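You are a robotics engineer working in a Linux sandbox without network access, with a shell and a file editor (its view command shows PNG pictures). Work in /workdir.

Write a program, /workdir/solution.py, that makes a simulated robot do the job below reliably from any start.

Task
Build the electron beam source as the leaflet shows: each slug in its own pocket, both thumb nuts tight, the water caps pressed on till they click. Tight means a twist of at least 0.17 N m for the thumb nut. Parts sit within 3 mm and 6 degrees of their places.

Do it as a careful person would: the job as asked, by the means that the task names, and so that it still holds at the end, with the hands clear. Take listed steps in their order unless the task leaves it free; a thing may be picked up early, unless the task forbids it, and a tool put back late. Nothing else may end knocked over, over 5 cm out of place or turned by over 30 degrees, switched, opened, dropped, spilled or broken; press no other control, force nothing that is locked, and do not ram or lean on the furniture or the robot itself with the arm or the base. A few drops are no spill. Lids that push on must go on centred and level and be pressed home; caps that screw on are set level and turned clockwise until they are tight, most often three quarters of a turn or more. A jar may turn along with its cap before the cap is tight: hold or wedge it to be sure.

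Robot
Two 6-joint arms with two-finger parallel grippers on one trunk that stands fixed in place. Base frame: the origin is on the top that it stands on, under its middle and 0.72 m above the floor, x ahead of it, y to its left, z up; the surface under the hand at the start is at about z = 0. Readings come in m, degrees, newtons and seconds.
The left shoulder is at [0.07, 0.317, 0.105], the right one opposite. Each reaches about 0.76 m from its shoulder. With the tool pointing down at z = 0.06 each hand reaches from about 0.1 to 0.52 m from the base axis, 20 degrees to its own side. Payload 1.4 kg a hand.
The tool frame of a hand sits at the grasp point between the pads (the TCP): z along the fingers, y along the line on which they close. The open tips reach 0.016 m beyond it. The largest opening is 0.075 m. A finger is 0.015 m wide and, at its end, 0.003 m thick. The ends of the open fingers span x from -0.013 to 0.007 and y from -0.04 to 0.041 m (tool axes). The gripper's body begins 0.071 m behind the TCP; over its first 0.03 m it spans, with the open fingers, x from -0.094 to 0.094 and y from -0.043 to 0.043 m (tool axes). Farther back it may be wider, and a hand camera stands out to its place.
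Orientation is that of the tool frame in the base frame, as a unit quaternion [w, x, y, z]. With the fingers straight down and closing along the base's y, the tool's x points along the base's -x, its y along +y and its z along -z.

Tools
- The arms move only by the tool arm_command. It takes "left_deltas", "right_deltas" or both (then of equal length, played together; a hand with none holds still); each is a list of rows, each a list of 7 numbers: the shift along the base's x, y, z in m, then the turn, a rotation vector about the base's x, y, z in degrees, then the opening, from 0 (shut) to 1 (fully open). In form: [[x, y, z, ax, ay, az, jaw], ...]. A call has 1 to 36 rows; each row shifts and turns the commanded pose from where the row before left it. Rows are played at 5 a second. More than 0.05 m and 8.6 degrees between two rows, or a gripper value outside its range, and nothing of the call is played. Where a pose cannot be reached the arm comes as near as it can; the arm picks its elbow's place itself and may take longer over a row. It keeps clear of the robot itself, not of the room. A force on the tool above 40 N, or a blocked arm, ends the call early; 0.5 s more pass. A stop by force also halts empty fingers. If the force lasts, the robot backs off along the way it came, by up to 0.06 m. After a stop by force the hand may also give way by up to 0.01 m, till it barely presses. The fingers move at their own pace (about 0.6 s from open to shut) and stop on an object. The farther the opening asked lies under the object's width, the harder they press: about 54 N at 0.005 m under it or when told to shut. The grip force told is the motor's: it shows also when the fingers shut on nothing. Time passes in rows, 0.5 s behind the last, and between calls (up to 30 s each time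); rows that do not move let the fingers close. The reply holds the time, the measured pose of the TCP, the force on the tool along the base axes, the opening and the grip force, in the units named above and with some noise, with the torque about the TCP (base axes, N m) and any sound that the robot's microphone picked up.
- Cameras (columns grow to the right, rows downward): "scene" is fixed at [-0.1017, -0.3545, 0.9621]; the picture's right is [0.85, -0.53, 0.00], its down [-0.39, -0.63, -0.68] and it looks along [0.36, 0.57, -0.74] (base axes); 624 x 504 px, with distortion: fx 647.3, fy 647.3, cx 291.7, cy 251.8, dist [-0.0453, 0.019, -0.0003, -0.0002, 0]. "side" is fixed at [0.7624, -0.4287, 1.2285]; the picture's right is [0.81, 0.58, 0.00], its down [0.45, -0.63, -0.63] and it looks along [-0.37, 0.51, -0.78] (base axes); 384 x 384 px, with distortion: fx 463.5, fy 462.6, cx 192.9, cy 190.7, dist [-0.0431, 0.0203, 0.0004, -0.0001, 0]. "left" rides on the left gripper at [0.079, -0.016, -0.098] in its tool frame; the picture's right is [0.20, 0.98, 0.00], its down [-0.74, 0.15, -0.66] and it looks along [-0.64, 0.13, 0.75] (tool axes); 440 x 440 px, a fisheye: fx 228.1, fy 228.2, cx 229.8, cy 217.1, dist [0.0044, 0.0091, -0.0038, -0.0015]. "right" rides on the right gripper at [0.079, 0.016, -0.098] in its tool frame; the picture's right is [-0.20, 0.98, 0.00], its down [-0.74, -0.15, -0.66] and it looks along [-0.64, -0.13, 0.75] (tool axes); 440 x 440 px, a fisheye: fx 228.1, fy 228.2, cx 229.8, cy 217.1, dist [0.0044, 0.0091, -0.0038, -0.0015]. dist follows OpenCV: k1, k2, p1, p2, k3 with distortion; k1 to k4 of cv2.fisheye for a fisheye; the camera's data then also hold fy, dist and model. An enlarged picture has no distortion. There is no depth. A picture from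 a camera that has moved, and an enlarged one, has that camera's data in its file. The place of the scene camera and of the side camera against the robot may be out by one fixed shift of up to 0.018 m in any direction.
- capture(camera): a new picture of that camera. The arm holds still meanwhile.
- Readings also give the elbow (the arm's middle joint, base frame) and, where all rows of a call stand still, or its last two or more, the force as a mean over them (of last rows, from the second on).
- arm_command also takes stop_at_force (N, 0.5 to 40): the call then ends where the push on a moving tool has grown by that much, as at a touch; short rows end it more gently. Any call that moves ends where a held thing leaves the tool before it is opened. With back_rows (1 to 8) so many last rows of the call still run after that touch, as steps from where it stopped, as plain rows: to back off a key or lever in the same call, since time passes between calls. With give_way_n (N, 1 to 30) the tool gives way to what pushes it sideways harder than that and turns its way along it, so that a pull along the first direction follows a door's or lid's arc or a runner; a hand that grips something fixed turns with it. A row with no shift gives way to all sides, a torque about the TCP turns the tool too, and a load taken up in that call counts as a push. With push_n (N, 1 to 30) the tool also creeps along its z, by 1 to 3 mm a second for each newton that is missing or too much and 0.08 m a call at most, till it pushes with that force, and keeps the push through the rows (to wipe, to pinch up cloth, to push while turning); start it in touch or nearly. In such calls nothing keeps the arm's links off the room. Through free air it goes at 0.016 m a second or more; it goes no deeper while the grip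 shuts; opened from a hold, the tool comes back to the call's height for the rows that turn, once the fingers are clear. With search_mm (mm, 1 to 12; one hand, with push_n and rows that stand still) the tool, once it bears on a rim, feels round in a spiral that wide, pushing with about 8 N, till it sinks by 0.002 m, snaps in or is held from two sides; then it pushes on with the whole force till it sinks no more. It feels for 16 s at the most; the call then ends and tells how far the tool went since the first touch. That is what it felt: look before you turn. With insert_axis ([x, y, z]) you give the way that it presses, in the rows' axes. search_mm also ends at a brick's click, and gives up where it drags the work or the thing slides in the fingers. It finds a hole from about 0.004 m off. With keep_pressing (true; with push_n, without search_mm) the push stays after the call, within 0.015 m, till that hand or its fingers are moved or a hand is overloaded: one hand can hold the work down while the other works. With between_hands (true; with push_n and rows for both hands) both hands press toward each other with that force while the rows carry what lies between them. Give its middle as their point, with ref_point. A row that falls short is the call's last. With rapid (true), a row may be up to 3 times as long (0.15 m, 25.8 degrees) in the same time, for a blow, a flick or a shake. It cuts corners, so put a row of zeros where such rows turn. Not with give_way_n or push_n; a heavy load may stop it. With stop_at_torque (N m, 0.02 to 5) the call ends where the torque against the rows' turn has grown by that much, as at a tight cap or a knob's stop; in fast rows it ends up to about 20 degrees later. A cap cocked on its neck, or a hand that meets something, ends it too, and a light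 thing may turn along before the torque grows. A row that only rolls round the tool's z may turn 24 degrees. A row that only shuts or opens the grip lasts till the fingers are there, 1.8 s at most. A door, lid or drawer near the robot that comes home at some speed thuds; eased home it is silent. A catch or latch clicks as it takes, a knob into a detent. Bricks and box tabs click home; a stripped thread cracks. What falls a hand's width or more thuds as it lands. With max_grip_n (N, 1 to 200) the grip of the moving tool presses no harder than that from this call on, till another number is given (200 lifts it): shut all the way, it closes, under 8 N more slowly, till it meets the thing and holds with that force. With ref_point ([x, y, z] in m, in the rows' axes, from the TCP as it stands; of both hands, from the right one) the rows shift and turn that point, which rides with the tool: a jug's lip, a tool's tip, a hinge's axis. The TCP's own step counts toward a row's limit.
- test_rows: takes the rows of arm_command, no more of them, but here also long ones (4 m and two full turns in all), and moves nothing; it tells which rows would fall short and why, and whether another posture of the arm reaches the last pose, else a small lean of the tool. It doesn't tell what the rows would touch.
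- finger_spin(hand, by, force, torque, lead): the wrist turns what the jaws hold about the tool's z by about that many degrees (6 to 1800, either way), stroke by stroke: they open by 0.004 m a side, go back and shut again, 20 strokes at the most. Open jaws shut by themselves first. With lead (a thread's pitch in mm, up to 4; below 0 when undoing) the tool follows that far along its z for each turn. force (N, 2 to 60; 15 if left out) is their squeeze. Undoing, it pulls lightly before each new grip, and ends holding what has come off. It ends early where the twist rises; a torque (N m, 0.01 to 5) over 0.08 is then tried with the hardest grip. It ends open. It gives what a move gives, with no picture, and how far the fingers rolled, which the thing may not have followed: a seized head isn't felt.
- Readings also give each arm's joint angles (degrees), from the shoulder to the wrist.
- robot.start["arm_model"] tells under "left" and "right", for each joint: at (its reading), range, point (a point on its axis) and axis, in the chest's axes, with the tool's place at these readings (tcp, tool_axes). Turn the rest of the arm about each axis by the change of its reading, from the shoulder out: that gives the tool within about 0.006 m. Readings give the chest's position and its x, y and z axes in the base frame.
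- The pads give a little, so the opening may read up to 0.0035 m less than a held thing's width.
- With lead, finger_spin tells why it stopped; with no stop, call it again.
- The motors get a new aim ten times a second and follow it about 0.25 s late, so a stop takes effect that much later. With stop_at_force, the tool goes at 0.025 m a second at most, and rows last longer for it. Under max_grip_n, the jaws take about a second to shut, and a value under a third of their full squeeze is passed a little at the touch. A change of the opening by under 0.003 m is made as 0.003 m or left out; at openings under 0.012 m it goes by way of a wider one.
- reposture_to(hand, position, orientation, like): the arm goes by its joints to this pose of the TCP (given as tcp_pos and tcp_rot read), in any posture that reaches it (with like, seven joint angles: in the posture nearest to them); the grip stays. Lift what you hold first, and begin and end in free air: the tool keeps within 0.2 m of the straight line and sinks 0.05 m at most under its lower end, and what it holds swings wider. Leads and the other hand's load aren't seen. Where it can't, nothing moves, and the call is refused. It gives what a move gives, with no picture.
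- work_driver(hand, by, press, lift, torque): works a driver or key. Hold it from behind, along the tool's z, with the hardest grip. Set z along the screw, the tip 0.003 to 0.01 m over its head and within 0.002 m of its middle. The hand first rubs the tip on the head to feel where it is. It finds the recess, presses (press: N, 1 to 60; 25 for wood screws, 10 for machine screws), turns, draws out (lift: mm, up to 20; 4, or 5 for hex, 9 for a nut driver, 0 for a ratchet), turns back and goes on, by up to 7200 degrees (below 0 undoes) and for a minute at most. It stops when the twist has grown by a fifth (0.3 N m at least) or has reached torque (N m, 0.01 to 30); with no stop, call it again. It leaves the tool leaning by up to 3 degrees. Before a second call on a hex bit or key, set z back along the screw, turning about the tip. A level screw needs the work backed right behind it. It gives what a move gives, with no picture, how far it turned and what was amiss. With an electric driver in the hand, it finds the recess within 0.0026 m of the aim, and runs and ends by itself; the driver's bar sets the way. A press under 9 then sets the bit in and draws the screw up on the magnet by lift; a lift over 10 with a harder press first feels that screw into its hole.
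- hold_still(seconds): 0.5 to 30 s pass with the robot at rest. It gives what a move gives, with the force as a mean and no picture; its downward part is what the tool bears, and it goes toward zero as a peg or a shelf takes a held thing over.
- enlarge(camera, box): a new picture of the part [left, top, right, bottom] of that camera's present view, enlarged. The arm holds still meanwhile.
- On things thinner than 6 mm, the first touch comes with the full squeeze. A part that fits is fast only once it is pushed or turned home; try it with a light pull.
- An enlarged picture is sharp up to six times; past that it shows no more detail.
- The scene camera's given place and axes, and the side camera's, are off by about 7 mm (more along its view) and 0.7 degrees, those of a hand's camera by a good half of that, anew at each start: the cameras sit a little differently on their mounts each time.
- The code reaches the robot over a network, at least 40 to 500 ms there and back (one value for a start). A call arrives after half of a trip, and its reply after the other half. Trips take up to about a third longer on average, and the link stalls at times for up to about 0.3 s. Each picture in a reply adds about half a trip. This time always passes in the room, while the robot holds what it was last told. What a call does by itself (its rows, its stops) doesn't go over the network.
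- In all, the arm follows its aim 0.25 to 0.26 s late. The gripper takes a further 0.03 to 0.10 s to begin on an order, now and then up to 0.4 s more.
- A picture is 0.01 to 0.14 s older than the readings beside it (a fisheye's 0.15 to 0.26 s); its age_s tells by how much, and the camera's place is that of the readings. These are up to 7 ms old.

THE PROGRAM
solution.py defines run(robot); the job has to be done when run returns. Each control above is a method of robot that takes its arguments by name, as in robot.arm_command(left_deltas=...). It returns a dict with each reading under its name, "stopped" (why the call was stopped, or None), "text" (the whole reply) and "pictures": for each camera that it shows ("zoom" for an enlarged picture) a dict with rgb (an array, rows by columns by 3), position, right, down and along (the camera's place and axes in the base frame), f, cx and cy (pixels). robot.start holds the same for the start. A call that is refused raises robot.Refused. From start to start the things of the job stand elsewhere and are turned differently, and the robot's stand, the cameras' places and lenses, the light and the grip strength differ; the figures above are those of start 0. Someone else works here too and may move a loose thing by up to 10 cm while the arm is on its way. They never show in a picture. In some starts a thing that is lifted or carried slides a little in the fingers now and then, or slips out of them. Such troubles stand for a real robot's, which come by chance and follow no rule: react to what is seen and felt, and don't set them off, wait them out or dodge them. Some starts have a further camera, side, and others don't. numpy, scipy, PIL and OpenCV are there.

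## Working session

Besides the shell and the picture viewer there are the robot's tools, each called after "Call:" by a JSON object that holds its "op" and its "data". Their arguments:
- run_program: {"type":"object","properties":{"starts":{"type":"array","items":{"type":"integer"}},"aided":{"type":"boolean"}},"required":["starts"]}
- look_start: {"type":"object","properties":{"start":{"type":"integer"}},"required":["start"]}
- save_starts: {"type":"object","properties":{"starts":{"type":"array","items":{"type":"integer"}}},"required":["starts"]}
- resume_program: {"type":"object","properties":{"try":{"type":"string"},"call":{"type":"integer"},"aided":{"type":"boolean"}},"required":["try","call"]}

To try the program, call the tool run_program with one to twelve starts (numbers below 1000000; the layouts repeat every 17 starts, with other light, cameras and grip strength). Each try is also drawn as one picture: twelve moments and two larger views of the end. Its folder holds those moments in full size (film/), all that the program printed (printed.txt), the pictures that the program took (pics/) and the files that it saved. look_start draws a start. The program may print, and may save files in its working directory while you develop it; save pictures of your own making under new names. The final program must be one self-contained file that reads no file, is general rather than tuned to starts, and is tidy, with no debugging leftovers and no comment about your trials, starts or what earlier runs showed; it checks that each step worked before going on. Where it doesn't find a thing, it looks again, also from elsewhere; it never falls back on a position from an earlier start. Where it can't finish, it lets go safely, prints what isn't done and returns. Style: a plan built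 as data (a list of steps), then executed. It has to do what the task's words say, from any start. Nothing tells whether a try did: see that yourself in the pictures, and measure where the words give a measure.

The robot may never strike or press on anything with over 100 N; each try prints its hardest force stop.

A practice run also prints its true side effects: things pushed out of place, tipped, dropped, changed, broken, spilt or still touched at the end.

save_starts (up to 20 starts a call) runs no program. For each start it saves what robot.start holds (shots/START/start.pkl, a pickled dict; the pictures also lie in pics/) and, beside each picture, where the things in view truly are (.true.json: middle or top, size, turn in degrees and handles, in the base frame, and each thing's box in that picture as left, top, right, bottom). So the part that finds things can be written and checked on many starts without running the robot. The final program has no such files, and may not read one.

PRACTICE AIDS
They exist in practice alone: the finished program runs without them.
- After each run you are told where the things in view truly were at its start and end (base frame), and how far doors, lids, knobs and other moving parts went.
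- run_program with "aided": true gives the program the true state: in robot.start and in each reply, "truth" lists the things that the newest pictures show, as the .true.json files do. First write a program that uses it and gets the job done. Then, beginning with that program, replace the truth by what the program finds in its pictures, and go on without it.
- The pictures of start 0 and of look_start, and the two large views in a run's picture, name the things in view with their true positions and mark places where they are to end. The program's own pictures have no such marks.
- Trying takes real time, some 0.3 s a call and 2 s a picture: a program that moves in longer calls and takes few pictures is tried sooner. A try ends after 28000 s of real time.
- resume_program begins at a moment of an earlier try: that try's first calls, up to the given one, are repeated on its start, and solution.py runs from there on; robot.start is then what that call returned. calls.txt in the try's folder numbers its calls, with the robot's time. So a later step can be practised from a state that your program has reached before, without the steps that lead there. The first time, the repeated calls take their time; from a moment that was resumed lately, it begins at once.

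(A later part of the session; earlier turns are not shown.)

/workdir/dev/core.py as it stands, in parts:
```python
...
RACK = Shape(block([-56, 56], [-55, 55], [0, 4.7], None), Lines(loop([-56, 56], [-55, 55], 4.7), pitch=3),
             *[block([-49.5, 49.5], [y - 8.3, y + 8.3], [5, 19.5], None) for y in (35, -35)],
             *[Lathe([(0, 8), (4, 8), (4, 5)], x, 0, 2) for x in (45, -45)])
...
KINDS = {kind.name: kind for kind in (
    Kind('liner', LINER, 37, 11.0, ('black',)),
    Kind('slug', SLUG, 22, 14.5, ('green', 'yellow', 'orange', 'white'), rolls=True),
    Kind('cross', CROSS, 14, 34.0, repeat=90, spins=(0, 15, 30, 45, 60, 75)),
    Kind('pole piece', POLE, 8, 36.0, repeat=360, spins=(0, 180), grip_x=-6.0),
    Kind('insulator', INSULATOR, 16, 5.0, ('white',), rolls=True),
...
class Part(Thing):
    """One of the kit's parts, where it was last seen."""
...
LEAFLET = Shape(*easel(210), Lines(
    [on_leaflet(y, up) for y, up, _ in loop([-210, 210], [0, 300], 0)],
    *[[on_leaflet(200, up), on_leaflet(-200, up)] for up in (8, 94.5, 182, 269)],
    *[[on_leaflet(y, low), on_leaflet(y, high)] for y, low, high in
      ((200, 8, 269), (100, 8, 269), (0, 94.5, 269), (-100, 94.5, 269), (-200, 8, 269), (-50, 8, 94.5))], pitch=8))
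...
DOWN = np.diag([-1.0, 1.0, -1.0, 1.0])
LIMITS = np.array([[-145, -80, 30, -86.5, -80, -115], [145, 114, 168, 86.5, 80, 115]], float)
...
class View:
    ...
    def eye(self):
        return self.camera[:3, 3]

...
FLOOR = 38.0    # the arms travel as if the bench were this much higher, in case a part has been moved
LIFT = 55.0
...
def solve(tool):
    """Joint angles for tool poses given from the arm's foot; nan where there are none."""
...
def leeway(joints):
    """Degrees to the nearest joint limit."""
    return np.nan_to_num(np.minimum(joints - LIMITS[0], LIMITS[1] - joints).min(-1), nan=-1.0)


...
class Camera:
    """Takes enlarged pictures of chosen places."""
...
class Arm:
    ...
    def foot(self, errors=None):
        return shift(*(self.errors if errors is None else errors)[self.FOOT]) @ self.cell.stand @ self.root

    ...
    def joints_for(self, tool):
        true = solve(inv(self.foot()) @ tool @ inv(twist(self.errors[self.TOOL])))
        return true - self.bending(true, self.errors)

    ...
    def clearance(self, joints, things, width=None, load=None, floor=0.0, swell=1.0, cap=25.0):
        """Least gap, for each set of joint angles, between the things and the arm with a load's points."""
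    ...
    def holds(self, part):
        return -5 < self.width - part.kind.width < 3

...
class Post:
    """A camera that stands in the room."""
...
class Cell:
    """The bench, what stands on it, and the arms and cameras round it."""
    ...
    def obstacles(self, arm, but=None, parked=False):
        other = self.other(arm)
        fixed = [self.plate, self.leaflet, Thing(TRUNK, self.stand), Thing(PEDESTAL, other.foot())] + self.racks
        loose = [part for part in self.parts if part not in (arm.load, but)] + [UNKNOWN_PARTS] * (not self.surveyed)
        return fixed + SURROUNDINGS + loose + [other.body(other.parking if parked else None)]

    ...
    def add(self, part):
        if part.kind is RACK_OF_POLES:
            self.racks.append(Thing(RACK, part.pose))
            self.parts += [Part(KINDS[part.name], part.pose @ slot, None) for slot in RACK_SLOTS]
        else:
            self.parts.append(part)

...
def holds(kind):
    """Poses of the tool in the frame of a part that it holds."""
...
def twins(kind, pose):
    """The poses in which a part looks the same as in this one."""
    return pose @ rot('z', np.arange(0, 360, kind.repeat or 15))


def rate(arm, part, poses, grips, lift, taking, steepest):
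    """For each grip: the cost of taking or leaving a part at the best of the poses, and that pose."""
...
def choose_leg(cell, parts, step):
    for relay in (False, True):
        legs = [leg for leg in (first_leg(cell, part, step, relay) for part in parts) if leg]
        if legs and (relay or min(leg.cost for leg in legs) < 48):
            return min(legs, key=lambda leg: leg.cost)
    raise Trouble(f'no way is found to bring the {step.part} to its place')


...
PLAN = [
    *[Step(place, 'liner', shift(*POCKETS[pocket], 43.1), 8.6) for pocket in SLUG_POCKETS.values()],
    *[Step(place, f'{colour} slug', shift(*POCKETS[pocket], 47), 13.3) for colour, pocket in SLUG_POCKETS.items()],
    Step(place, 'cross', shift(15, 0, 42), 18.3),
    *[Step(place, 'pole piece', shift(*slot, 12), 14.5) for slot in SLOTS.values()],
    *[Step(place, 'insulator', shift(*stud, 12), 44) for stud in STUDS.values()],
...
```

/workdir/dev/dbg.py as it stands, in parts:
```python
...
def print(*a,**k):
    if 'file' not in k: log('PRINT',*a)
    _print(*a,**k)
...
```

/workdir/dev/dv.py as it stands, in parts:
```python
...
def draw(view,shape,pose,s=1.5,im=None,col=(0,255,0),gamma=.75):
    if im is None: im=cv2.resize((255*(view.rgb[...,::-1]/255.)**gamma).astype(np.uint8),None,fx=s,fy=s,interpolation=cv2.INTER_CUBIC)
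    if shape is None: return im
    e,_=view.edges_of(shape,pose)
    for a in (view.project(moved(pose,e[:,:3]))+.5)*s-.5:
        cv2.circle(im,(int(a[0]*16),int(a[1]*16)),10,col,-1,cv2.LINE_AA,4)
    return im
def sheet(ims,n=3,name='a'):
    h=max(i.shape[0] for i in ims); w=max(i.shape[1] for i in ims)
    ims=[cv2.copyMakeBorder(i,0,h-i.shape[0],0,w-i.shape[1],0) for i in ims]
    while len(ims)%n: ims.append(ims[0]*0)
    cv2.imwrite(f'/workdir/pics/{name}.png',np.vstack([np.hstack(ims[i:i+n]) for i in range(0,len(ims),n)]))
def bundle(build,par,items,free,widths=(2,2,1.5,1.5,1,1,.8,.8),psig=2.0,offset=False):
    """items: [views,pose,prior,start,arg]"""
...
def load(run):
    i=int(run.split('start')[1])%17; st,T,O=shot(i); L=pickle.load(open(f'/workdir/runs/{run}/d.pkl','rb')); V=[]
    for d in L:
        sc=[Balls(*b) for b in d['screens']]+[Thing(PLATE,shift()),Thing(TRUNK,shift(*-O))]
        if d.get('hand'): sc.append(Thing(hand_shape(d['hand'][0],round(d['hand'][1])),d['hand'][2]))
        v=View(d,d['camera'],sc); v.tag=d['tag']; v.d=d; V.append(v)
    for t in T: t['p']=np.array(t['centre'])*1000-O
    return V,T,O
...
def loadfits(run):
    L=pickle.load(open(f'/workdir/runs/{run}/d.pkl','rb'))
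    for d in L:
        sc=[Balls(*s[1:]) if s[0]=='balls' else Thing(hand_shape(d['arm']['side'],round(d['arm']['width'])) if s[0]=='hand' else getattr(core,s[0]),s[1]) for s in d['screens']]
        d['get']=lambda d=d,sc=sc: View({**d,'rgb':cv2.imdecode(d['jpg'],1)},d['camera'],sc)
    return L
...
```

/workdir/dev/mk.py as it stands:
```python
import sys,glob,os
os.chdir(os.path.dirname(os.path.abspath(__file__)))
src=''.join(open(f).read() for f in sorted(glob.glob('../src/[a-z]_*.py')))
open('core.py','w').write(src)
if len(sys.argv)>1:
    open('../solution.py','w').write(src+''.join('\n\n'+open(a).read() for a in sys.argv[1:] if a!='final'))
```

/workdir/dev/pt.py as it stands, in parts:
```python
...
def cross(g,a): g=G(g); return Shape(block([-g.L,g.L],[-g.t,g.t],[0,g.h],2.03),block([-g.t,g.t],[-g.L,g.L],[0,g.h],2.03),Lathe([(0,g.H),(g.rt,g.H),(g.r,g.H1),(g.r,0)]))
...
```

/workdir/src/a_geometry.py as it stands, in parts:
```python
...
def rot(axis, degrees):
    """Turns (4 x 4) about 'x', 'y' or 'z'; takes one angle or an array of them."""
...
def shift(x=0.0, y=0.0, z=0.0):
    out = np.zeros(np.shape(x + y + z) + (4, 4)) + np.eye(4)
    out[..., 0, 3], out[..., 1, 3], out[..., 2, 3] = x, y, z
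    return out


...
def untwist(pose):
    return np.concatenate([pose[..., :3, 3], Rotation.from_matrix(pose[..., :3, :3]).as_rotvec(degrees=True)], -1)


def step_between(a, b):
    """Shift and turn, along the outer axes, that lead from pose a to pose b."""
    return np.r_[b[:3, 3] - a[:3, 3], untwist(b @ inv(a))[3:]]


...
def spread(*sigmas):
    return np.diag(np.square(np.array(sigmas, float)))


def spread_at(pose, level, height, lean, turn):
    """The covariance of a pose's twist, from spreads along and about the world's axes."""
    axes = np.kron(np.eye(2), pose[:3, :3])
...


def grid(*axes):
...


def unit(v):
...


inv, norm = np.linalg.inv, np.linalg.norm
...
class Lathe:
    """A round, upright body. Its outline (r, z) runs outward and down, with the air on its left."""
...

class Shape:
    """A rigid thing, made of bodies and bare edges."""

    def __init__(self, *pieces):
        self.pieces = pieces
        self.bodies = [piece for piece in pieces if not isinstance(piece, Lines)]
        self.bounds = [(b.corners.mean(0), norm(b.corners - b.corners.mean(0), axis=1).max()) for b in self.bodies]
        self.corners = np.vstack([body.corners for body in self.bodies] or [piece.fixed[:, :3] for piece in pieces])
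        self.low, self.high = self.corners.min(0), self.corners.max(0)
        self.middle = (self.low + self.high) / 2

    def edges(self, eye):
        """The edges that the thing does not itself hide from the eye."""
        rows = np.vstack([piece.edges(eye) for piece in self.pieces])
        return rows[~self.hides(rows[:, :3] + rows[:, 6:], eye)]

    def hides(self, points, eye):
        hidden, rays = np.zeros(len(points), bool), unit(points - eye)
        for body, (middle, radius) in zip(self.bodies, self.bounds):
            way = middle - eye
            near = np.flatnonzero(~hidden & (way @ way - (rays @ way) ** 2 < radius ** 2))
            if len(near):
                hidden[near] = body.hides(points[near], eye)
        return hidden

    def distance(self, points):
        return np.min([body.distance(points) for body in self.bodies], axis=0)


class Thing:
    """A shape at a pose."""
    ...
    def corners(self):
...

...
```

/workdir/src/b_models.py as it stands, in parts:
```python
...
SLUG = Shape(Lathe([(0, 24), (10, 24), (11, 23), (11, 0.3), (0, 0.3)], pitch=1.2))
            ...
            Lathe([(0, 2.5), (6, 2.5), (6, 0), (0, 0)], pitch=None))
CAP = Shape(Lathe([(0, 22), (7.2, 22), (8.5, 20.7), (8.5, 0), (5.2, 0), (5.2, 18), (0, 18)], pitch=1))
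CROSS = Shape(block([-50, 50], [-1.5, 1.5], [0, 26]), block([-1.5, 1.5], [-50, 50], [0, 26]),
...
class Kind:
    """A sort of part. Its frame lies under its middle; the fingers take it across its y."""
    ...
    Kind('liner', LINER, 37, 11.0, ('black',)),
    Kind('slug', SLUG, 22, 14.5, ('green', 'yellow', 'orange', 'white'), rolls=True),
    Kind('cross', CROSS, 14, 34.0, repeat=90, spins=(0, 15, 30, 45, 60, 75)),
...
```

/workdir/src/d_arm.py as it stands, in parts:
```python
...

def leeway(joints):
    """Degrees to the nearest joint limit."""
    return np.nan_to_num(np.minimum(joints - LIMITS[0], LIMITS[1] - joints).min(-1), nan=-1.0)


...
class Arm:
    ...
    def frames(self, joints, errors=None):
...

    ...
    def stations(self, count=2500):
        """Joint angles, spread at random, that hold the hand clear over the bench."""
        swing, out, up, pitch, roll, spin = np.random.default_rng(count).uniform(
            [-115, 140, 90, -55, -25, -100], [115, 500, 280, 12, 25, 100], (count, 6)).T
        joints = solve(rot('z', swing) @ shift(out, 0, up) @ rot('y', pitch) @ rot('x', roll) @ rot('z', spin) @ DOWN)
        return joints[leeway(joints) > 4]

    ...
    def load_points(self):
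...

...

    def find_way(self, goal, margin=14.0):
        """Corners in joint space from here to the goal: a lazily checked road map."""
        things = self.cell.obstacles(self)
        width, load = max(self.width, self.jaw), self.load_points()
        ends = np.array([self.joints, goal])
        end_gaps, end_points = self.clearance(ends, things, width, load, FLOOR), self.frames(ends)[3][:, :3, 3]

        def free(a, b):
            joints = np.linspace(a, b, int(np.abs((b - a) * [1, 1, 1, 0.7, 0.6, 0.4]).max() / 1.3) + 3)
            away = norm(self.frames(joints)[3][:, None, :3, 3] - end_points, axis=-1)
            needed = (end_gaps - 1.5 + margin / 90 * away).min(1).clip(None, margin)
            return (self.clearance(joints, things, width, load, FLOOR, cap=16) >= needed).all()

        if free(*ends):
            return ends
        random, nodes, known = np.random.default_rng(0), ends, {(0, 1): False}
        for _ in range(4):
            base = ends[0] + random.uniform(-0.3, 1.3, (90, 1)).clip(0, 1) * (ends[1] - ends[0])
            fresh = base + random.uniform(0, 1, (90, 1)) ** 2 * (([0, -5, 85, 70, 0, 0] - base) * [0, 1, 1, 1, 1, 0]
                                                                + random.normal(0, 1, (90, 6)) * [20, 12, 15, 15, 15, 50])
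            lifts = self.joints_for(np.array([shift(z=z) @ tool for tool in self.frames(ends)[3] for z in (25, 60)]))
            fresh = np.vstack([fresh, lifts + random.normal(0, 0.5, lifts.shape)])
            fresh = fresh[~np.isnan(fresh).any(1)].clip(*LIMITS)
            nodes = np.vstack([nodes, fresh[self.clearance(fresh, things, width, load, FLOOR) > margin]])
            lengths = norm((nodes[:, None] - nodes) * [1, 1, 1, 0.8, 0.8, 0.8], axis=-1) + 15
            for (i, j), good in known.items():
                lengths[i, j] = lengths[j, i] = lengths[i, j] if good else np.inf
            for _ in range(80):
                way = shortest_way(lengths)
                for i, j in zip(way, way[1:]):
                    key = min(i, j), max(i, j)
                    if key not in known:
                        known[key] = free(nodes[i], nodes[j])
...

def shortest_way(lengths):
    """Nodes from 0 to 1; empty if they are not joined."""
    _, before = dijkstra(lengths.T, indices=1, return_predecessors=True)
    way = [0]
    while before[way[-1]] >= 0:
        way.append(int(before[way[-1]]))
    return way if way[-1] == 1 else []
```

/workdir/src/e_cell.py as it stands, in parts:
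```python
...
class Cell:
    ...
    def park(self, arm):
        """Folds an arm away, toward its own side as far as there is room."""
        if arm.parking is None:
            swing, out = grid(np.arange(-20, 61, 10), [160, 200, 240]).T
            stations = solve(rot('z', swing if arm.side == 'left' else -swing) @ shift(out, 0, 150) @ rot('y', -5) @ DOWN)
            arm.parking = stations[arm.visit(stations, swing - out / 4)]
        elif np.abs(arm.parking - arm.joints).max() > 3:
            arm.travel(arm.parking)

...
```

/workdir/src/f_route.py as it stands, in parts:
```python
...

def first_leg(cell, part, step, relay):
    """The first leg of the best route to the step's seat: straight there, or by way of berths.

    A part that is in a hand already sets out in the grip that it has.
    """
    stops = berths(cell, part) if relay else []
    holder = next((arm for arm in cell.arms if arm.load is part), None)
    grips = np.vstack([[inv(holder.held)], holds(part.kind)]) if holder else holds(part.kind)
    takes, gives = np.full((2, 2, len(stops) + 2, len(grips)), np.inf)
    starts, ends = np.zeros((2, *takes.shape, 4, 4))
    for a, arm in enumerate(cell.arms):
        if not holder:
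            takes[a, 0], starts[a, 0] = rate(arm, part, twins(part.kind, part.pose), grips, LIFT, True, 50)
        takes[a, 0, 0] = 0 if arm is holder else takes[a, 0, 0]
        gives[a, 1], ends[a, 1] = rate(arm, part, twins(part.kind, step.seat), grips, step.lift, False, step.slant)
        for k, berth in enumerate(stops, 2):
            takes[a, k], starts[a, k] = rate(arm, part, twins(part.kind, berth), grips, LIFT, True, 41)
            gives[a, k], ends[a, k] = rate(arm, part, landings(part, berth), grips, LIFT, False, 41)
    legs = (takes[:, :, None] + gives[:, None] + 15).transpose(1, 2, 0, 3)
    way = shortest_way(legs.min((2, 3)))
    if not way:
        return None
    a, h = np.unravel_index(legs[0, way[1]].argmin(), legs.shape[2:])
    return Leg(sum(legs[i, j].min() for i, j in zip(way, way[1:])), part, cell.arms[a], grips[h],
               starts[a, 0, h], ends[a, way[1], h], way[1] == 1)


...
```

```bash
cd /workdir/dev; cat t4.py | head -60; cat > off.py <<'E'
from dv import *
import io,builtins
def offline(run,n):
    class R: Refused=KeyError
    S=pickle.load(open(f'/workdir/runs/{run}/state_{n}.pkl','rb')); r=R(); r.start=S['start']; cell=Cell(r,[s.part for s in PLAN])
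    cell.stand=S['stand']; cell.posts=[Post(cell,Camera(r,n),l) for n,l in S['posts']]; cell.racks=[Thing(RACK,p) for p in S['racks']]; cell.leaflet=Thing(LEAFLET,S['leaflet']); cell.surveyed=True
    for k,pose,name,seated,known in S['parts']:
        p=Part(KINDS[k],pose,name.split()[0] if len(KINDS[k].colours)>1 else (KINDS[k].colours or [None])[0]); p.seated,p.ends_known=seated,known; cell.parts.append(p)
    for a,d in zip(cell.arms,S['arms']):
        vars(a).update(d); a.load=None if d['load'] is None else cell.parts[d['load']]
    return cell
E
cat > t14.py <<'E'
from off import *
for run,n,k in (('020_start1',232,6),('020_start6',273,4)):
    cell=offline(run,n); step=PLAN[k]; part=[p for p in cell.parts if p.name==step.part][0]; print(step.part,untwist(part.pose))
    for arm in cell.arms:
        g=holds(part.kind)
        print(arm.side,'take',rate(arm,part,twins(part.kind,part.pose),g,LIFT,True,50)[0][:7],'give',rate(arm,part,twins(part.kind,step.seat),g,step.lift,False,step.slant)[0][:7])
    for p in cell.parts:
        if p.seated: print(p.name,p.pose[:3,3])
E
python t14.py
```

```text
from dv import *
NAMES={'crucible liner':('liner',None),'copper slug':('slug','orange'),'alumina slug':('slug','white'),'nitride slug':('slug','yellow'),'chromia slug':('slug','green'),'divider cross':('cross',None),'pole piece':('pole piece',None),'ceramic insulator':('insulator',None),'emitter block':('emitter',None),'thumb nut':('nut',None)}
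def fake_cell(i):
    st,T,O=shot(i)
    class R: start=st
    c=Cell(R,[s.part for s in PLAN]); c.stand=shift(*-O); c.leaflet=Thing(LEAFLET,shift(205))
    for t in T:
        k,col=NAMES[t['name']]; p=np.array(t['centre'])*1000-O
        yaw=t['yaw']+90*(k=='pole piece')
        c.add(Part(KINDS[k],shift(p[0],p[1],5*(k=='pole piece'))@rot('z',yaw),col))
    c.surveyed=True; c.racks=[Thing(RACK,shift(110,-215))]
    for a in c.arms:
        swing, out = grid(np.arange(-20, 61, 10), [160, 200, 240]).T
        s = solve(rot('z', swing if a.side == 'left' else -swing) @ shift(out, 0, 150) @ rot('y', -5) @ DOWN)
        a.parking=s[np.argmax(np.where(a.clearance(s,c.obstacles(a)[:-1])>22,swing-out/4,-1e9))]; a.joints=a.parking
    return c
if __name__=='__main__':
  for i in map(int,sys.argv[1:]):
    c=fake_cell(i); t=time.time(); out=[]; rng=np.random.default_rng(i)
    for step in PLAN:
        if 'cap' in step.part: c.parts.append(Part(KINDS['cap'],shift(rng.uniform(-150,-50),rng.uniform(150,300)*np.sign(step.seat[1,3]))@rot('z',rng.uniform(0,360))@lying(KINDS['cap']),step.part.split()[0]))
        s=''
        for k in range(5):
            parts=[p for p in c.parts if p.name==step.part and not p.seated]
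            if not parts: s='none'; break
            try: leg=choose_leg(c,parts,step)
            except Trouble: s+='FAIL'+str([(p.middle[:2]-c.stand[:2,3]).round() for p in parts]); break
            s+=f'{leg.arm.side[0]}{np.degrees(np.arccos(-leg.hold[2,2])):.0f}'+(f'({leg.cost:.0f})' if k==0 else '')
            leg.part.pose=leg.end if leg.final or tilt(leg.end)>45 else shift(*leg.end[:2,3])@rot('z',heading(leg.end[:,0]))
            if leg.final: leg.part.seated=True; break
            s+='>'
        out.append(step.part.split()[-1][:3]+':'+s)
    print(i,round(time.time()-t),' '.join(out),flush=True)
white slug [-146.2    66.73    0.      0.      0.     -7.2 ]
left take [0.11 1.83 1.62 3.79 4.59 5.53 6.59] give [inf inf inf inf inf inf inf]
right take [1.21 3.17 1.56 4.78 3.07 6.37 4.58] give [inf inf inf inf inf inf inf]
liner [-10.26 -24.81  43.86]
liner [ 39.18 -25.06  43.04]
liner [39.32 25.49 43.58]
yellow slug [ 39.13 -23.93  47.  ]
green slug [39.35 25.6  47.45]
liner [-10.78  25.2   43.62]
green slug [-12.3  233.93   0.     0.     0.     6.12]
left take [0.01 1.51 1.51 3.9  4.83 5.64 6.71] give [inf inf inf inf inf inf inf]
right take [ inf  inf  inf  inf  inf 8.5  4.58] give [inf inf inf inf inf inf inf]
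liner [-10.08  25.53  43.74]
liner [40.43 25.69 43.78]
liner [ 40.18 -25.61  43.59]
liner [-10.75 -25.58  43.2 ]
```

```bash
cd /workdir/dev; grep "LEG yellow" ../runs/020_start11/log.txt | cut -c1-170 | head -12; cat > t14.py <<'E'
from off import *
cell=offline('020_start11',219); step=PLAN[5]; part=[p for p in cell.parts if p.name==step.part][0]; print(untwist(part.pose), cell.arms[0].foot()[:3,3])
leg=choose_leg(cell,[part],step); arm=leg.arm; arm.jaw=52
goal=arm.joints_for(shift(z=LIFT)@leg.start@leg.hold); print(arm.joints,goal)
things=cell.obstacles(arm)
for name,t in [(getattr(t,'name',type(t).__name__),t) for t in things]:
    c=arm.clearance(np.array([goal]),[t],52,None,-100)[0]
    if c<24.9: print(name,getattr(t,'middle',0),c)
print('none',arm.clearance(np.array([goal]),[],52,None,FLOOR))
js=np.linspace(arm.joints,goal,25); print(arm.clearance(js,things,52,None,FLOOR))
for sw in range(-130,40,10):
    j=np.c_[np.full(4000,sw),np.random.default_rng(0).uniform(LIMITS[0,1:],LIMITS[1,1:],(4000,5))]
    print(sw,(arm.clearance(j,things,52,None,FLOOR)>14).mean().round(3),end='; ')
E
python t14.py
```

```text
[219 t357] LEG yellow slug left cost 59 hold 20 from [-270.  342.    0.] to [125. 365.   0.] j [-123.  -13.  146.   68.   -7.   30.] [-20.  22. 106.  61.  20. -65.]
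[221 t370] LEG yellow slug left cost 65 hold 20 from [-270.  342.    0.] to [125. 365.   0.] j [-123.  -13.  146.   68.   -7.   30.] [-20.  22. 106.  61.  20. -65.]
[223 t382] LEG yellow slug left cost 71 hold 20 from [-270.  342.    0.] to [125. 365.   0.] j [-123.  -13.  146.   68.   -7.   30.] [-20.  22. 106.  61.  20. -65.]
[224 t392] LEG yellow slug left cost 77 hold 20 from [-270.  342.    0.] to [125. 365.   0.] j [-123.  -13.  146.   68.   -7.   30.] [-20.  22. 106.  61.  20. -65.]
[225 t402] LEG yellow slug left cost 83 hold 20 from [-270.  342.    0.] to [125. 365.   0.] j [-123.  -13.  146.   68.   -7.   30.] [-20.  22. 106.  61.  20. -65.]
[225 t402] LEG yellow slug left cost 89 hold 20 from [-270.  342.    0.] to [125. 365.   0.] j [-123.  -13.  146.   68.   -7.   30.] [-20.  22. 106.  61.  20. -65.]
[225 t402] LEG yellow slug left cost 95 hold 20 from [-270.  342.    0.] to [125. 365.   0.] j [-123.  -13.  146.   68.   -7.   30.] [-20.  22. 106.  61.  20. -65.]
[225 t402] LEG yellow slug left cost 101 hold 20 from [-270.  342.    0.] to [125. 365.   0.] j [-123.  -13.  146.   68.   -7.   30.] [-20.  22. 106.  61.  20. -65.]
[225 t402] LEG yellow slug left cost 107 hold 20 from [-270.  342.    0.] to [125. 365.   0.] j [-123.  -13.  146.   68.   -7.   30.] [-20.  22. 106.  61.  20. -65.]
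[225 t402] LEG yellow slug left cost 113 hold 20 from [-270.  342.    0.] to [125. 365.   0.] j [-123.  -13.  146.   68.   -7.   30.] [-20.  22. 106.  61.  20. -65.]
[225 t402] LEG yellow slug left cost 119 hold 20 from [-270.  342.    0.] to [125. 365.   0.] j [-123.  -13.  146.   68.   -7.   30.] [-20.  22. 106.  61.  20. -65.]
[225 t402] LEG yellow slug left cost 125 hold 20 from [-270.  342.    0.] to [125. 365.   0.] j [-123.  -13.  146.   68.   -7.   30.] [-20.  22. 106.  61.  20. -65.]
[-269.97  341.96    0.      0.      0.     -6.81] [-197.07  372.82   -0.45]
[-56.75  23.2   80.11  58.52   0.45   0.64] [-123.43  -18.63  136.03   83.41   -6.93   29.73]
Thing [ 0.    0.   28.45] 3.8574574098097116
Thing [310.35  33.91 132.4 ] 3.8574574098097116
Thing [-345.37   74.42  350.  ] 3.8574574098097116
Thing [-196.73 -219.23   73.03] 3.8574574098097116
Thing [ 110.27 -215.38    9.75] 3.8574574098097116
Thing [-300.   702.5  550. ] 3.8574574098097116
Thing [122. 473. 550.] 3.8574574098097116
Thing [   2.5 -534.5   11. ] 3.8574574098097116
Thing [ -35.  -837.5   72.5] 3.8574574098097116
Thing [ 294.  -770.   132.4] 3.8574574098097116
orange slug [138.24 127.07  12.15] 3.8574574098097116
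liner [39.52 24.76 52.19] 3.8574574098097116
liner [-10.67 -24.92  52.78] 3.8574574098097116
insulator [166.59 -22.58   9.  ] 3.8574574098097116
liner [-10.46  25.36  52.65] 3.8574574098097116
liner [ 39.36 -24.51  52.13] 3.8574574098097116
green slug [39.22 25.11 60.23] 3.8574574098097116
white slug [-158.38   21.99   12.15] 3.8574574098097116
blue cap [-97.14 155.56   8.5 ] 3.8574574098097116
cross [124.08 238.13  26.  ] 3.8574574098097116
nut [ -63.04 -117.5     6.5 ] 3.8574574098097116
emitter [-192.04  -74.66    6.95] 3.8574574098097116
insulator [-126.46 -325.34    9.  ] 3.8574574098097116
pole piece [ 110.3  -180.38   38.  ] 3.8574574098097116
pole piece [ 110.24 -250.38   38.  ] 3.8574574098097116
red cap [ -55.31 -297.61    8.5 ] 3.8574574098097116
yellow slug [-269.97  341.96   12.15] 3.8574574098097116
nut [  68.   -318.99    6.5 ] 3.8574574098097116
Balls 0 3.8574574098097116
none [3.86]
[ 23.93  17.62  23.84  25.    25.    25.    25.    25.    25.    14.97  -0.43  -8.47  -6.12 -16.   -29.01 -19.59 -10.15 -22.   -20.65  -6.66   7.56  21.92  25.    16.78   3.86]
-130 0.062; -120 0.034; -110 0.046; -100 0.078; -90 0.109; -80 0.167; -70 0.21; -60 0.235; -50 0.244; -40 0.248; -30 0.259; -20 0.283; -10 0.322; 0 0.286; 10 0.195; 20 0.172; 30 0.146; 
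```

```bash
cd /workdir; python -c "
import cv2,numpy as np
a=cv2.imread('shots/11/pics/000_scene.png'); cv2.imwrite('pics/a.png',cv2.resize(a,None,fx=1.6,fy=1.6))"
```

```text
(no output)
```

View /workdir/pics/a.png

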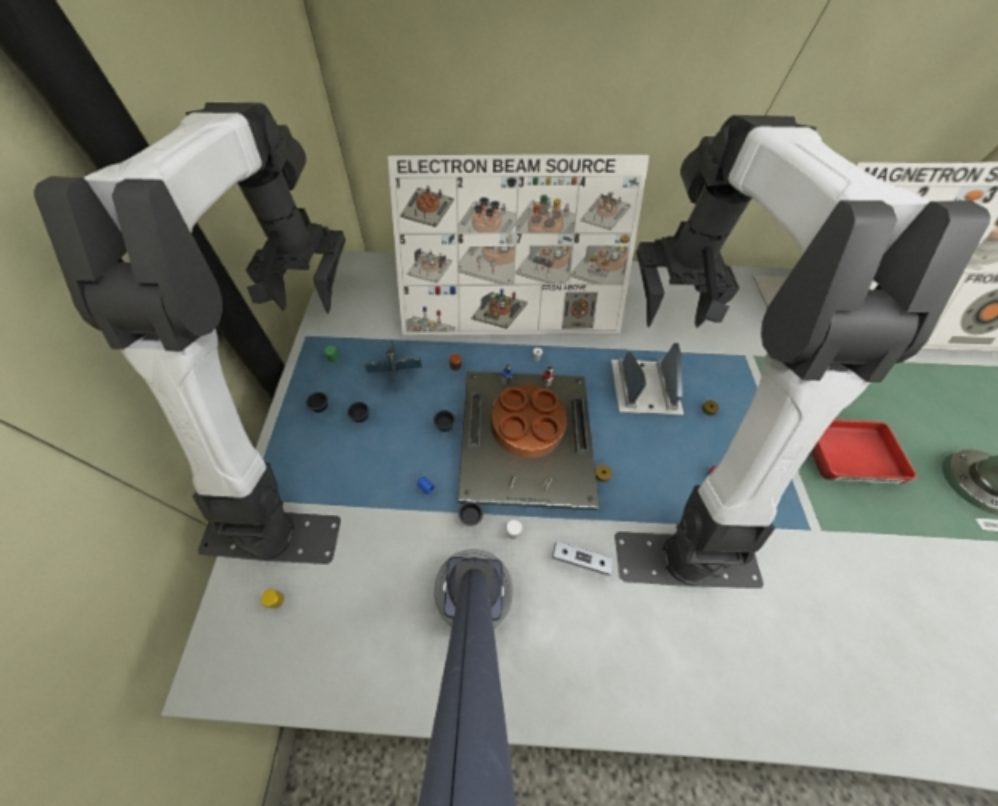

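```bash
cd /workdir; python - <<'E'
import re
p='src/d_arm.py'; s=open(p).read()
old=s[s.index("        random, nodes, known = np.random.default_rng(0), ends, {(0, 1): False}"):s.index("            lengths = norm((nodes[:, None] - nodes)")]
new='''        random, nodes, known = np.random.default_rng(0), ends, {(0, 1): False}
        for _ in range(6):
            fresh = self.byways(ends, random)
            nodes = np.vstack([nodes, fresh[self.clearance(fresh, things, width, load, FLOOR) > margin]])
'''
s=s.replace(old,new)
s=s.replace('''    def find_way(self, goal, margin=14.0):''','''    def byways(self, ends, random, count=60):
        """Joint angles by which a way between two ends may lead: over them, higher up or drawn in."""
        between = ends[0] + random.uniform(-0.3, 1.3, (2, count, 1)).clip(0, 1) * (ends[1] - ends[0])
        poses = np.array([[0, -5, 85, 70, 0, 0], [0, -25, 120, 65, 0, 0]])[:, None]
        aside = (poses - between) * [0, 1, 1, 1, 1, 0] + random.normal(0, 1, between.shape) * [20, 12, 15, 15, 15, 50]
        over = self.joints_for(np.array([shift(z=z) @ tool for tool in self.frames(ends)[3] for z in (25, 60)]))
        joints = np.vstack([*(between + random.uniform(0, 1, (2, count, 1)) * aside), over + random.normal(0, 0.5, over.shape)])
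        return joints[~np.isnan(joints).any(1)].clip(*LIMITS)

    def find_way(self, goal, margin=14.0):''')
open(p,'w').write(s)
E
cd dev; python mk.py; cat >> t14.py <<'E'
print()
for m in (14,6):
    t=time.time(); print(arm.find_way(goal,m),time.time()-t)
E
python t14.py | tail -12
```

```text
insulator [-126.46 -325.34    9.  ] 3.8574574098097116
pole piece [ 110.3  -180.38   38.  ] 3.8574574098097116
pole piece [ 110.24 -250.38   38.  ] 3.8574574098097116
red cap [ -55.31 -297.61    8.5 ] 3.8574574098097116
yellow slug [-269.97  341.96   12.15] 3.8574574098097116
nut [  68.   -318.99    6.5 ] 3.8574574098097116
Balls 0 3.8574574098097116
none [3.86]
[ 23.93  17.62  23.84  25.    25.    25.    25.    25.    25.    14.97  -0.43  -8.47  -6.12 -16.   -29.01 -19.59 -10.15 -22.   -20.65  -6.66   7.56  21.92  25.    16.78   3.86]
-130 0.062; -120 0.034; -110 0.046; -100 0.078; -90 0.109; -80 0.167; -70 0.21; -60 0.235; -50 0.244; -40 0.248; -30 0.259; -20 0.283; -10 0.322; 0 0.286; 10 0.195; 20 0.172; 30 0.146; 
None 5.167301416397095
None 5.248212575912476
```

```bash
cd /workdir/dev; cat > t14.py <<'E'
from off import *
cell=offline('020_start11',219); step=PLAN[5]; part=[p for p in cell.parts if p.name==step.part][0]
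leg=choose_leg(cell,[part],step); arm=leg.arm; arm.jaw=52
goal=arm.joints_for(shift(z=LIFT)@leg.start@leg.hold); things=cell.obstacles(arm)
for sw in range(-130,-50,10):
    r,z=grid(np.arange(100,300,20),np.arange(60,300,30)).T
    best=[]
    for spin in (-90,0,30,90):
      for pit in (0,20,40):
        j=solve(rot('z',sw)@shift(r,0,z)@rot('y',pit)@rot('z',spin)@DOWN); ok=leeway(j)>0
        if ok.any():
            c=arm.clearance(j[ok],things,52,None,FLOOR); k=c.argmax(); best.append((round(c[k]),(c>14).sum(),spin,pit,r[ok][k],z[ok][k],j[ok][k].round()))
    print(sw,sum(b[1] for b in best),max(best,key=lambda b:b[:2]))
for j in ([-100,-25,120,65,0,0],[-100,-10,125,65,0,0],[-110,-19,125,80,0,0]):
    j=np.array([j],float); print(j,[(k,round(arm.clearance(j,[t],52,None,-100)[0])) for k,t in enumerate(things) if arm.clearance(j,[t],52,None,-100)[0]<20][:4], arm.frames(j)[3][0,:3,3], arm.frames(j)[1][0,:3,3])
E
python t14.py | tail -12
```

```text
-130 33 (25, np.int64(9), -90, 0, np.float64(180.0), np.float64(90.0), array([-144.,  -19.,  128.,   71.,   -0.,  -76.]))
-120 18 (25, np.int64(12), -90, 0, np.float64(180.0), np.float64(90.0), array([-134.,  -19.,  128.,   71.,   -0.,  -76.]))
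-110 9 (24, np.int64(3), -90, 20, np.float64(120.0), np.float64(90.0), array([-124.,  -13.,  128.,   85.,   -5.,  -77.]))
-100 11 (25, np.int64(3), 90, 20, np.float64(120.0), np.float64(90.0), array([-86., -13., 128.,  85.,   5.,  77.]))
-90 28 (25, np.int64(12), 30, 0, np.float64(180.0), np.float64(120.0), array([-84., -12., 116.,  75.,  -0.,  24.]))
-80 79 (25, np.int64(21), 0, 0, np.float64(160.0), np.float64(150.0), array([-80., -15., 112.,  83.,  -0.,  -0.]))
-70 104 (25, np.int64(22), 0, 0, np.float64(160.0), np.float64(150.0), array([-70., -15., 112.,  83.,  -0.,   0.]))
-60 111 (25, np.int64(24), 30, 0, np.float64(160.0), np.float64(90.0), array([-54., -16., 126.,  70.,  -0.,  24.]))
[[-100.  -25.  120.   65.    0.    0.]] [(2, 20), (5, -14)] [-230.67  168.24  145.11] [-182.55  463.34  343.76]
[[-100.  -10.  125.   65.    0.    0.]] [(2, -5)] [-227.49  188.03   75.77] [-192.87  398.97  364.42]
[[-110.  -19.  125.   80.    0.    0.]] [(0, -2), (1, -2), (2, -2), (3, -2)] [-239.24  253.49  109.72] [-175.09  436.23  353.76]
```

```bash
cd /workdir; python - <<'E'
p='src/d_arm.py'; s=open(p).read()
a=s.index("    def byways(self"); 
new='''    def byways(self, ends, random, count=70):
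        """Joint angles by which a way between two ends may lead: over them, higher up or drawn in."""
        between = ends[0] + random.uniform(-0.3, 1.3, (count, 1)).clip(0, 1) * (ends[1] - ends[0])
        aside = ([0, -5, 85, 70, 0, 0] - between) * [0, 1, 1, 1, 1, 0] + random.normal(0, [20, 12, 15, 15, 15, 50], (count, 6))
        over = self.joints_for(np.array([shift(z=z) @ tool for tool in self.frames(ends)[3] for z in (25, 60)]))
        drawn_in = posture(*random.uniform([ends[:, 0].min() - 15, 110, 70, -15, -10, -100],
                                           [ends[:, 0].max() + 15, 260, 200, 25, 10, 100], (2 * count, 6)).T)
        joints = np.vstack([between + random.uniform(0, 1, (count, 1)) ** 2 * aside, over, drawn_in])
        return joints[leeway(joints) > 0]

    def find_way(self, goal, margin=14.0):
        """Corners in joint space from here to the goal, found by growing a tree from either end."""
        things = self.cell.obstacles(self)
        width, load = max(self.width, self.jaw), self.load_points()
        ends = np.array([self.joints, goal])
        end_gaps, end_points = self.clearance(ends, things, width, load, FLOOR), self.frames(ends)[3][:, :3, 3]

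        def free(a, b):
            joints = np.linspace(a, b, int(np.abs((b - a) * [1, 1, 1, 0.7, 0.6, 0.4]).max() / 1.3) + 3)
            away = norm(self.frames(joints)[3][:, None, :3, 3] - end_points, axis=-1)
            needed = (end_gaps - 1.5 + margin / 90 * away).min(1).clip(None, margin)
            return all((self.clearance(joints[some], things, width, load, FLOOR, cap=16) >= needed[some]).all()
                       for some in (slice(1, None, 6), slice(None)))

        if free(*ends):
            return ends
        random, trees = np.random.default_rng(len(self.cell.shunned)), [[[end]] for end in ends]
        for _ in range(6):
            nodes = self.byways(ends, random)
            nodes = nodes[self.clearance(nodes, things, width, load, FLOOR) > margin]
            for node in sorted(nodes, key=lambda joints: norm(ends - joints, axis=1).sum()):
                joined = []
                for tree in sorted(trees, key=len):
                    nearest = sorted(tree, key=lambda way: norm((way[-1] - node) * [1, 1, 1, 1, 1, 0.4]))[:2]
                    way = next((way for way in nearest if free(way[-1], node)), None)
                    if way and len(tree) <= 25 + 3 * min(map(len, trees)) or way and joined:
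                        tree.append(way + [node])
                        joined.append(tree)
                if len(joined) == 2:
                    return straightened(trees[0][-1] + trees[1][-1][-2::-1], free)
        return None


def straightened(corners, free):
    """Leaves out the corners that a way does not need."""
    if len(corners) < 3:
        return corners
    last = next((k for k in range(len(corners) - 1, 1, -1) if free(corners[0], corners[k])), 1)
    return corners[:1] + straightened(corners[last:], free)
'''
s=s[:a]+new
s=s.replace('''def leeway(joints):''','''def posture(swing, out, up, pitch, roll, spin):
    """Joint angles that hold the tool so far out and up, turned so from pointing down."""
    return solve(rot('z', swing) @ shift(out, 0, up) @ rot('y', pitch) @ rot('x', roll) @ rot('z', spin) @ DOWN)


def leeway(joints):''')
s=s.replace('''        swing, out, up, pitch, roll, spin = np.random.default_rng(count).uniform(
            [-115, 140, 90, -55, -25, -100], [115, 500, 280, 12, 25, 100], (count, 6)).T
        joints = solve(rot('z', swing) @ shift(out, 0, up) @ rot('y', pitch) @ rot('x', roll) @ rot('z', spin) @ DOWN)
''','''        joints = posture(*np.random.default_rng(count).uniform(
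            [-115, 140, 90, -55, -25, -100], [115, 500, 280, 12, 25, 100], (count, 6)).T)
''')
open(p,'w').write(s)
p='src/e_cell.py'; s=open(p).read()
s=s.replace("stations = solve(rot('z', swing if arm.side == 'left' else -swing) @ shift(out, 0, 150) @ rot('y', -5) @ DOWN)","stations = posture(swing if arm.side == 'left' else -swing, out, 150, -5, 0, 0)")
open(p,'w').write(s)
p='src/f_route.py'; s=open(p).read()
s=s.replace('''def first_leg(''','''def shortest_way(lengths):
    """Nodes from 0 to 1; empty if they are not joined."""
    _, before = dijkstra(lengths.T, indices=1, return_predecessors=True)
    way = [0]
    while before[way[-1]] >= 0:
        way.append(int(before[way[-1]]))
    return way if way[-1] == 1 else []


def first_leg(''')
open(p,'w').write(s)
E
cd dev; python mk.py; cat > t14.py <<'E'
from off import *
cell=offline('020_start11',219); step=PLAN[5]; part=[p for p in cell.parts if p.name==step.part][0]
leg=choose_leg(cell,[part],step); arm=leg.arm; arm.jaw=52
goal=arm.joints_for(shift(z=LIFT)@leg.start@leg.hold)
for k in range(3):
  for m in (14,6):
    t=time.time(); w=arm.find_way(goal,m); print(m,None if w is None else np.array(w).round().tolist(),round(time.time()-t,1))
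  cell.shunned.append(0)
E
python t14.py | tail -12
```

```text
14 [[-57.0, 23.0, 80.0, 59.0, 0.0, 1.0], [-93.0, -16.0, 121.0, 70.0, 6.0, -49.0], [-105.0, -17.0, 99.0, 81.0, -1.0, 6.0], [-123.0, -20.0, 92.0, 83.0, 7.0, 33.0], [-123.0, -19.0, 136.0, 83.0, -7.0, 30.0]] 1.2
6 [[-57.0, 23.0, 80.0, 59.0, 0.0, 1.0], [-70.0, -15.0, 75.0, 64.0, 19.0, 1.0], [-117.0, -20.0, 104.0, 85.0, 7.0, 1.0], [-123.0, -19.0, 136.0, 83.0, -7.0, 30.0]] 0.4
14 None 4.0
6 [[-57.0, 23.0, 80.0, 59.0, 0.0, 1.0], [-89.0, -17.0, 105.0, 83.0, -2.0, 4.0], [-121.0, -21.0, 120.0, 80.0, 9.0, 18.0], [-123.0, -19.0, 136.0, 83.0, -7.0, 30.0]] 0.4
14 None 3.8
6 [[-57.0, 23.0, 80.0, 59.0, 0.0, 1.0], [-96.0, -15.0, 110.0, 86.0, -2.0, -38.0], [-130.0, -22.0, 107.0, 84.0, -6.0, -52.0], [-124.0, -18.0, 129.0, 82.0, -6.0, 33.0], [-123.0, -19.0, 136.0, 83.0, -7.0, 30.0]] 0.8
```

```bash
cd /workdir; python - <<'E'
p='src/a_geometry.py'; s=open(p).read()
s=s.replace('''class Shape:
''','''class Dome(Lathe):
    """A cup that stands upside down, with a rounded shoulder."""

    def __init__(self, radius, height, fillet, bore, depth):
        super().__init__([(0, height), (radius - fillet, height), (radius, height - fillet), (radius, 0),
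                          (bore, 0), (bore, depth), (0, depth)], pitch=1)
        self.fillet, self.mouth = fillet, self.fixed[self.fixed[:, 2] < 1]
        self.hubs = self.fixed[self.fixed[:, 2] > height - 1e-6] - [0, 0, fillet, 0, 0, 0, 0, 0, 0]

    def edges(self, eye):
        """The mouth, and the side and the shoulder where they turn away from the eye."""
        radial, sight = unit(self.hubs[:, :3] * [1, 1, 0]), unit(eye - self.hubs[:, :3])
        out, up = (sight * radial).sum(1)[:, None], sight[:, 2:]
        normals = unit(np.abs(up) * radial + np.abs(out) * [0, 0, 1])
        shoulder = np.c_[self.hubs[:, :3] + self.fillet * normals, unit(np.cross(normals, sight)), 0.15 * normals]
        return np.vstack([self.mouth, shoulder[(out * up)[:, 0] < 0], super().edges(eye)[len(self.fixed):]])


class Shape:
''')
open(p,'w').write(s)
p='src/b_models.py'; s=open(p).read()
s=s.replace("CAP = Shape(Lathe([(0, 22), (7.2, 22), (8.5, 20.7), (8.5, 0), (5.2, 0), (5.2, 18), (0, 18)], pitch=1))","CAP = Shape(Dome(8.75, 23, 2, 5.2, 18))")
s=s.replace("Kind('slug', SLUG, 22, 14.5,","Kind('slug', SLUG, 22, 16.0,")
open(p,'w').write(s)
E
cd dev; python mk.py; cat > t13.py <<'E'
from dv import *
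L=loadfits('020_start0')
ds=[d for d in L if d['shape']=='CAP' and d['who']=='locate' and d['n'] in (937,978,1040,1072,1128,1183,1246,1300,1354,1409,1163)]
seen=set(); ds=[d for d in ds if d['n'] not in seen and not seen.add(d['n'])]
def build(p,arg):
    d=Dome(p['r'],p['h'],p['f'],p['b'],18)
    if arg==0: d.mouth=d.mouth[:0]
    return Shape(d)
par=dict(h=23.,r=8.75,f=2.1,b=5.2)
items=[]
for d in ds:
    v=d['get'](); seat=shift(100,35,39.8)
    items.append([[v],seat,spread(.35,.35,.35,.5,.5,.1),seat,0])
n0=len(items)
ds=[d for d in L if d['shape']=='CAP' and d['who']=='confirm' and d['n']<900]+[d for d in L if d['shape']=='CAP' and d['who']=='inspect_load' and d['n'] in(1206,1207,1213,1260,1322,1374,1366) or d['who']=='inspect_load' and 857<d['n']<910]
seen=set(); ds=[d for d in ds if d['n'] not in seen and not seen.add(d['n'])]
for d in ds:
    v=d['get'](); v.screens=[s for s in v.screens if getattr(s,'shape',None) is not CAP]; p=d['pose'].copy()
    if d['who']=='confirm': p[2,3]=8.75
    items.append([[v],p,spread_at(p,2,.4 if d['who']=='confirm' else 2,1,3),p,1])
par=bundle(build,par,items,list(par),widths=(4,4,3,3,2,2,1.5,1.5,1,1,.8,.8),psig=1)
ims=[]
for it in items[:3]+items[n0:n0+9]:
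    v=it[0][0]; s=400/v.size[0]; ims.append(draw(v,build(par,1),it[1],s)); print(step_between(it[3],it[1]))
sheet(ims,4)
E
python t13.py
```

```text
score 0.928 off [-0.  0.] h=22.14(0.06) r=8.83(0.01) f=1.72(0.13) b=6.33(0.02)
[ 0.41 -0.43  0.17  0.15  0.13 -0.  ]
[ 0.44  0.16  0.11 -0.06  0.12  0.  ]
[ 0.17  0.11 -0.07 -0.04  0.    0.  ]
[ 0.73 -0.68  1.5   4.53  4.1   0.61]
[ 0.33 -0.35  1.52  0.34  0.31 -0.07]
[ 0.08 -0.16  1.57  0.38  0.35 -0.17]
[-0.17 -0.36 -0.62 -0.32  0.32 -0.05]
[ 0.12  0.01 -0.65  0.1  -0.1   0.07]
[ 0.11  0.02 -0.93  0.43 -0.43  0.23]
[-0.54 -0.86 -1.76 -0.33  0.37  0.07]
[ 0.67 -1.24 -0.   -0.18 -0.07  0.03]
[ 0.53 -1.05 -0.02 -0.03 -0.03  0.01]
```

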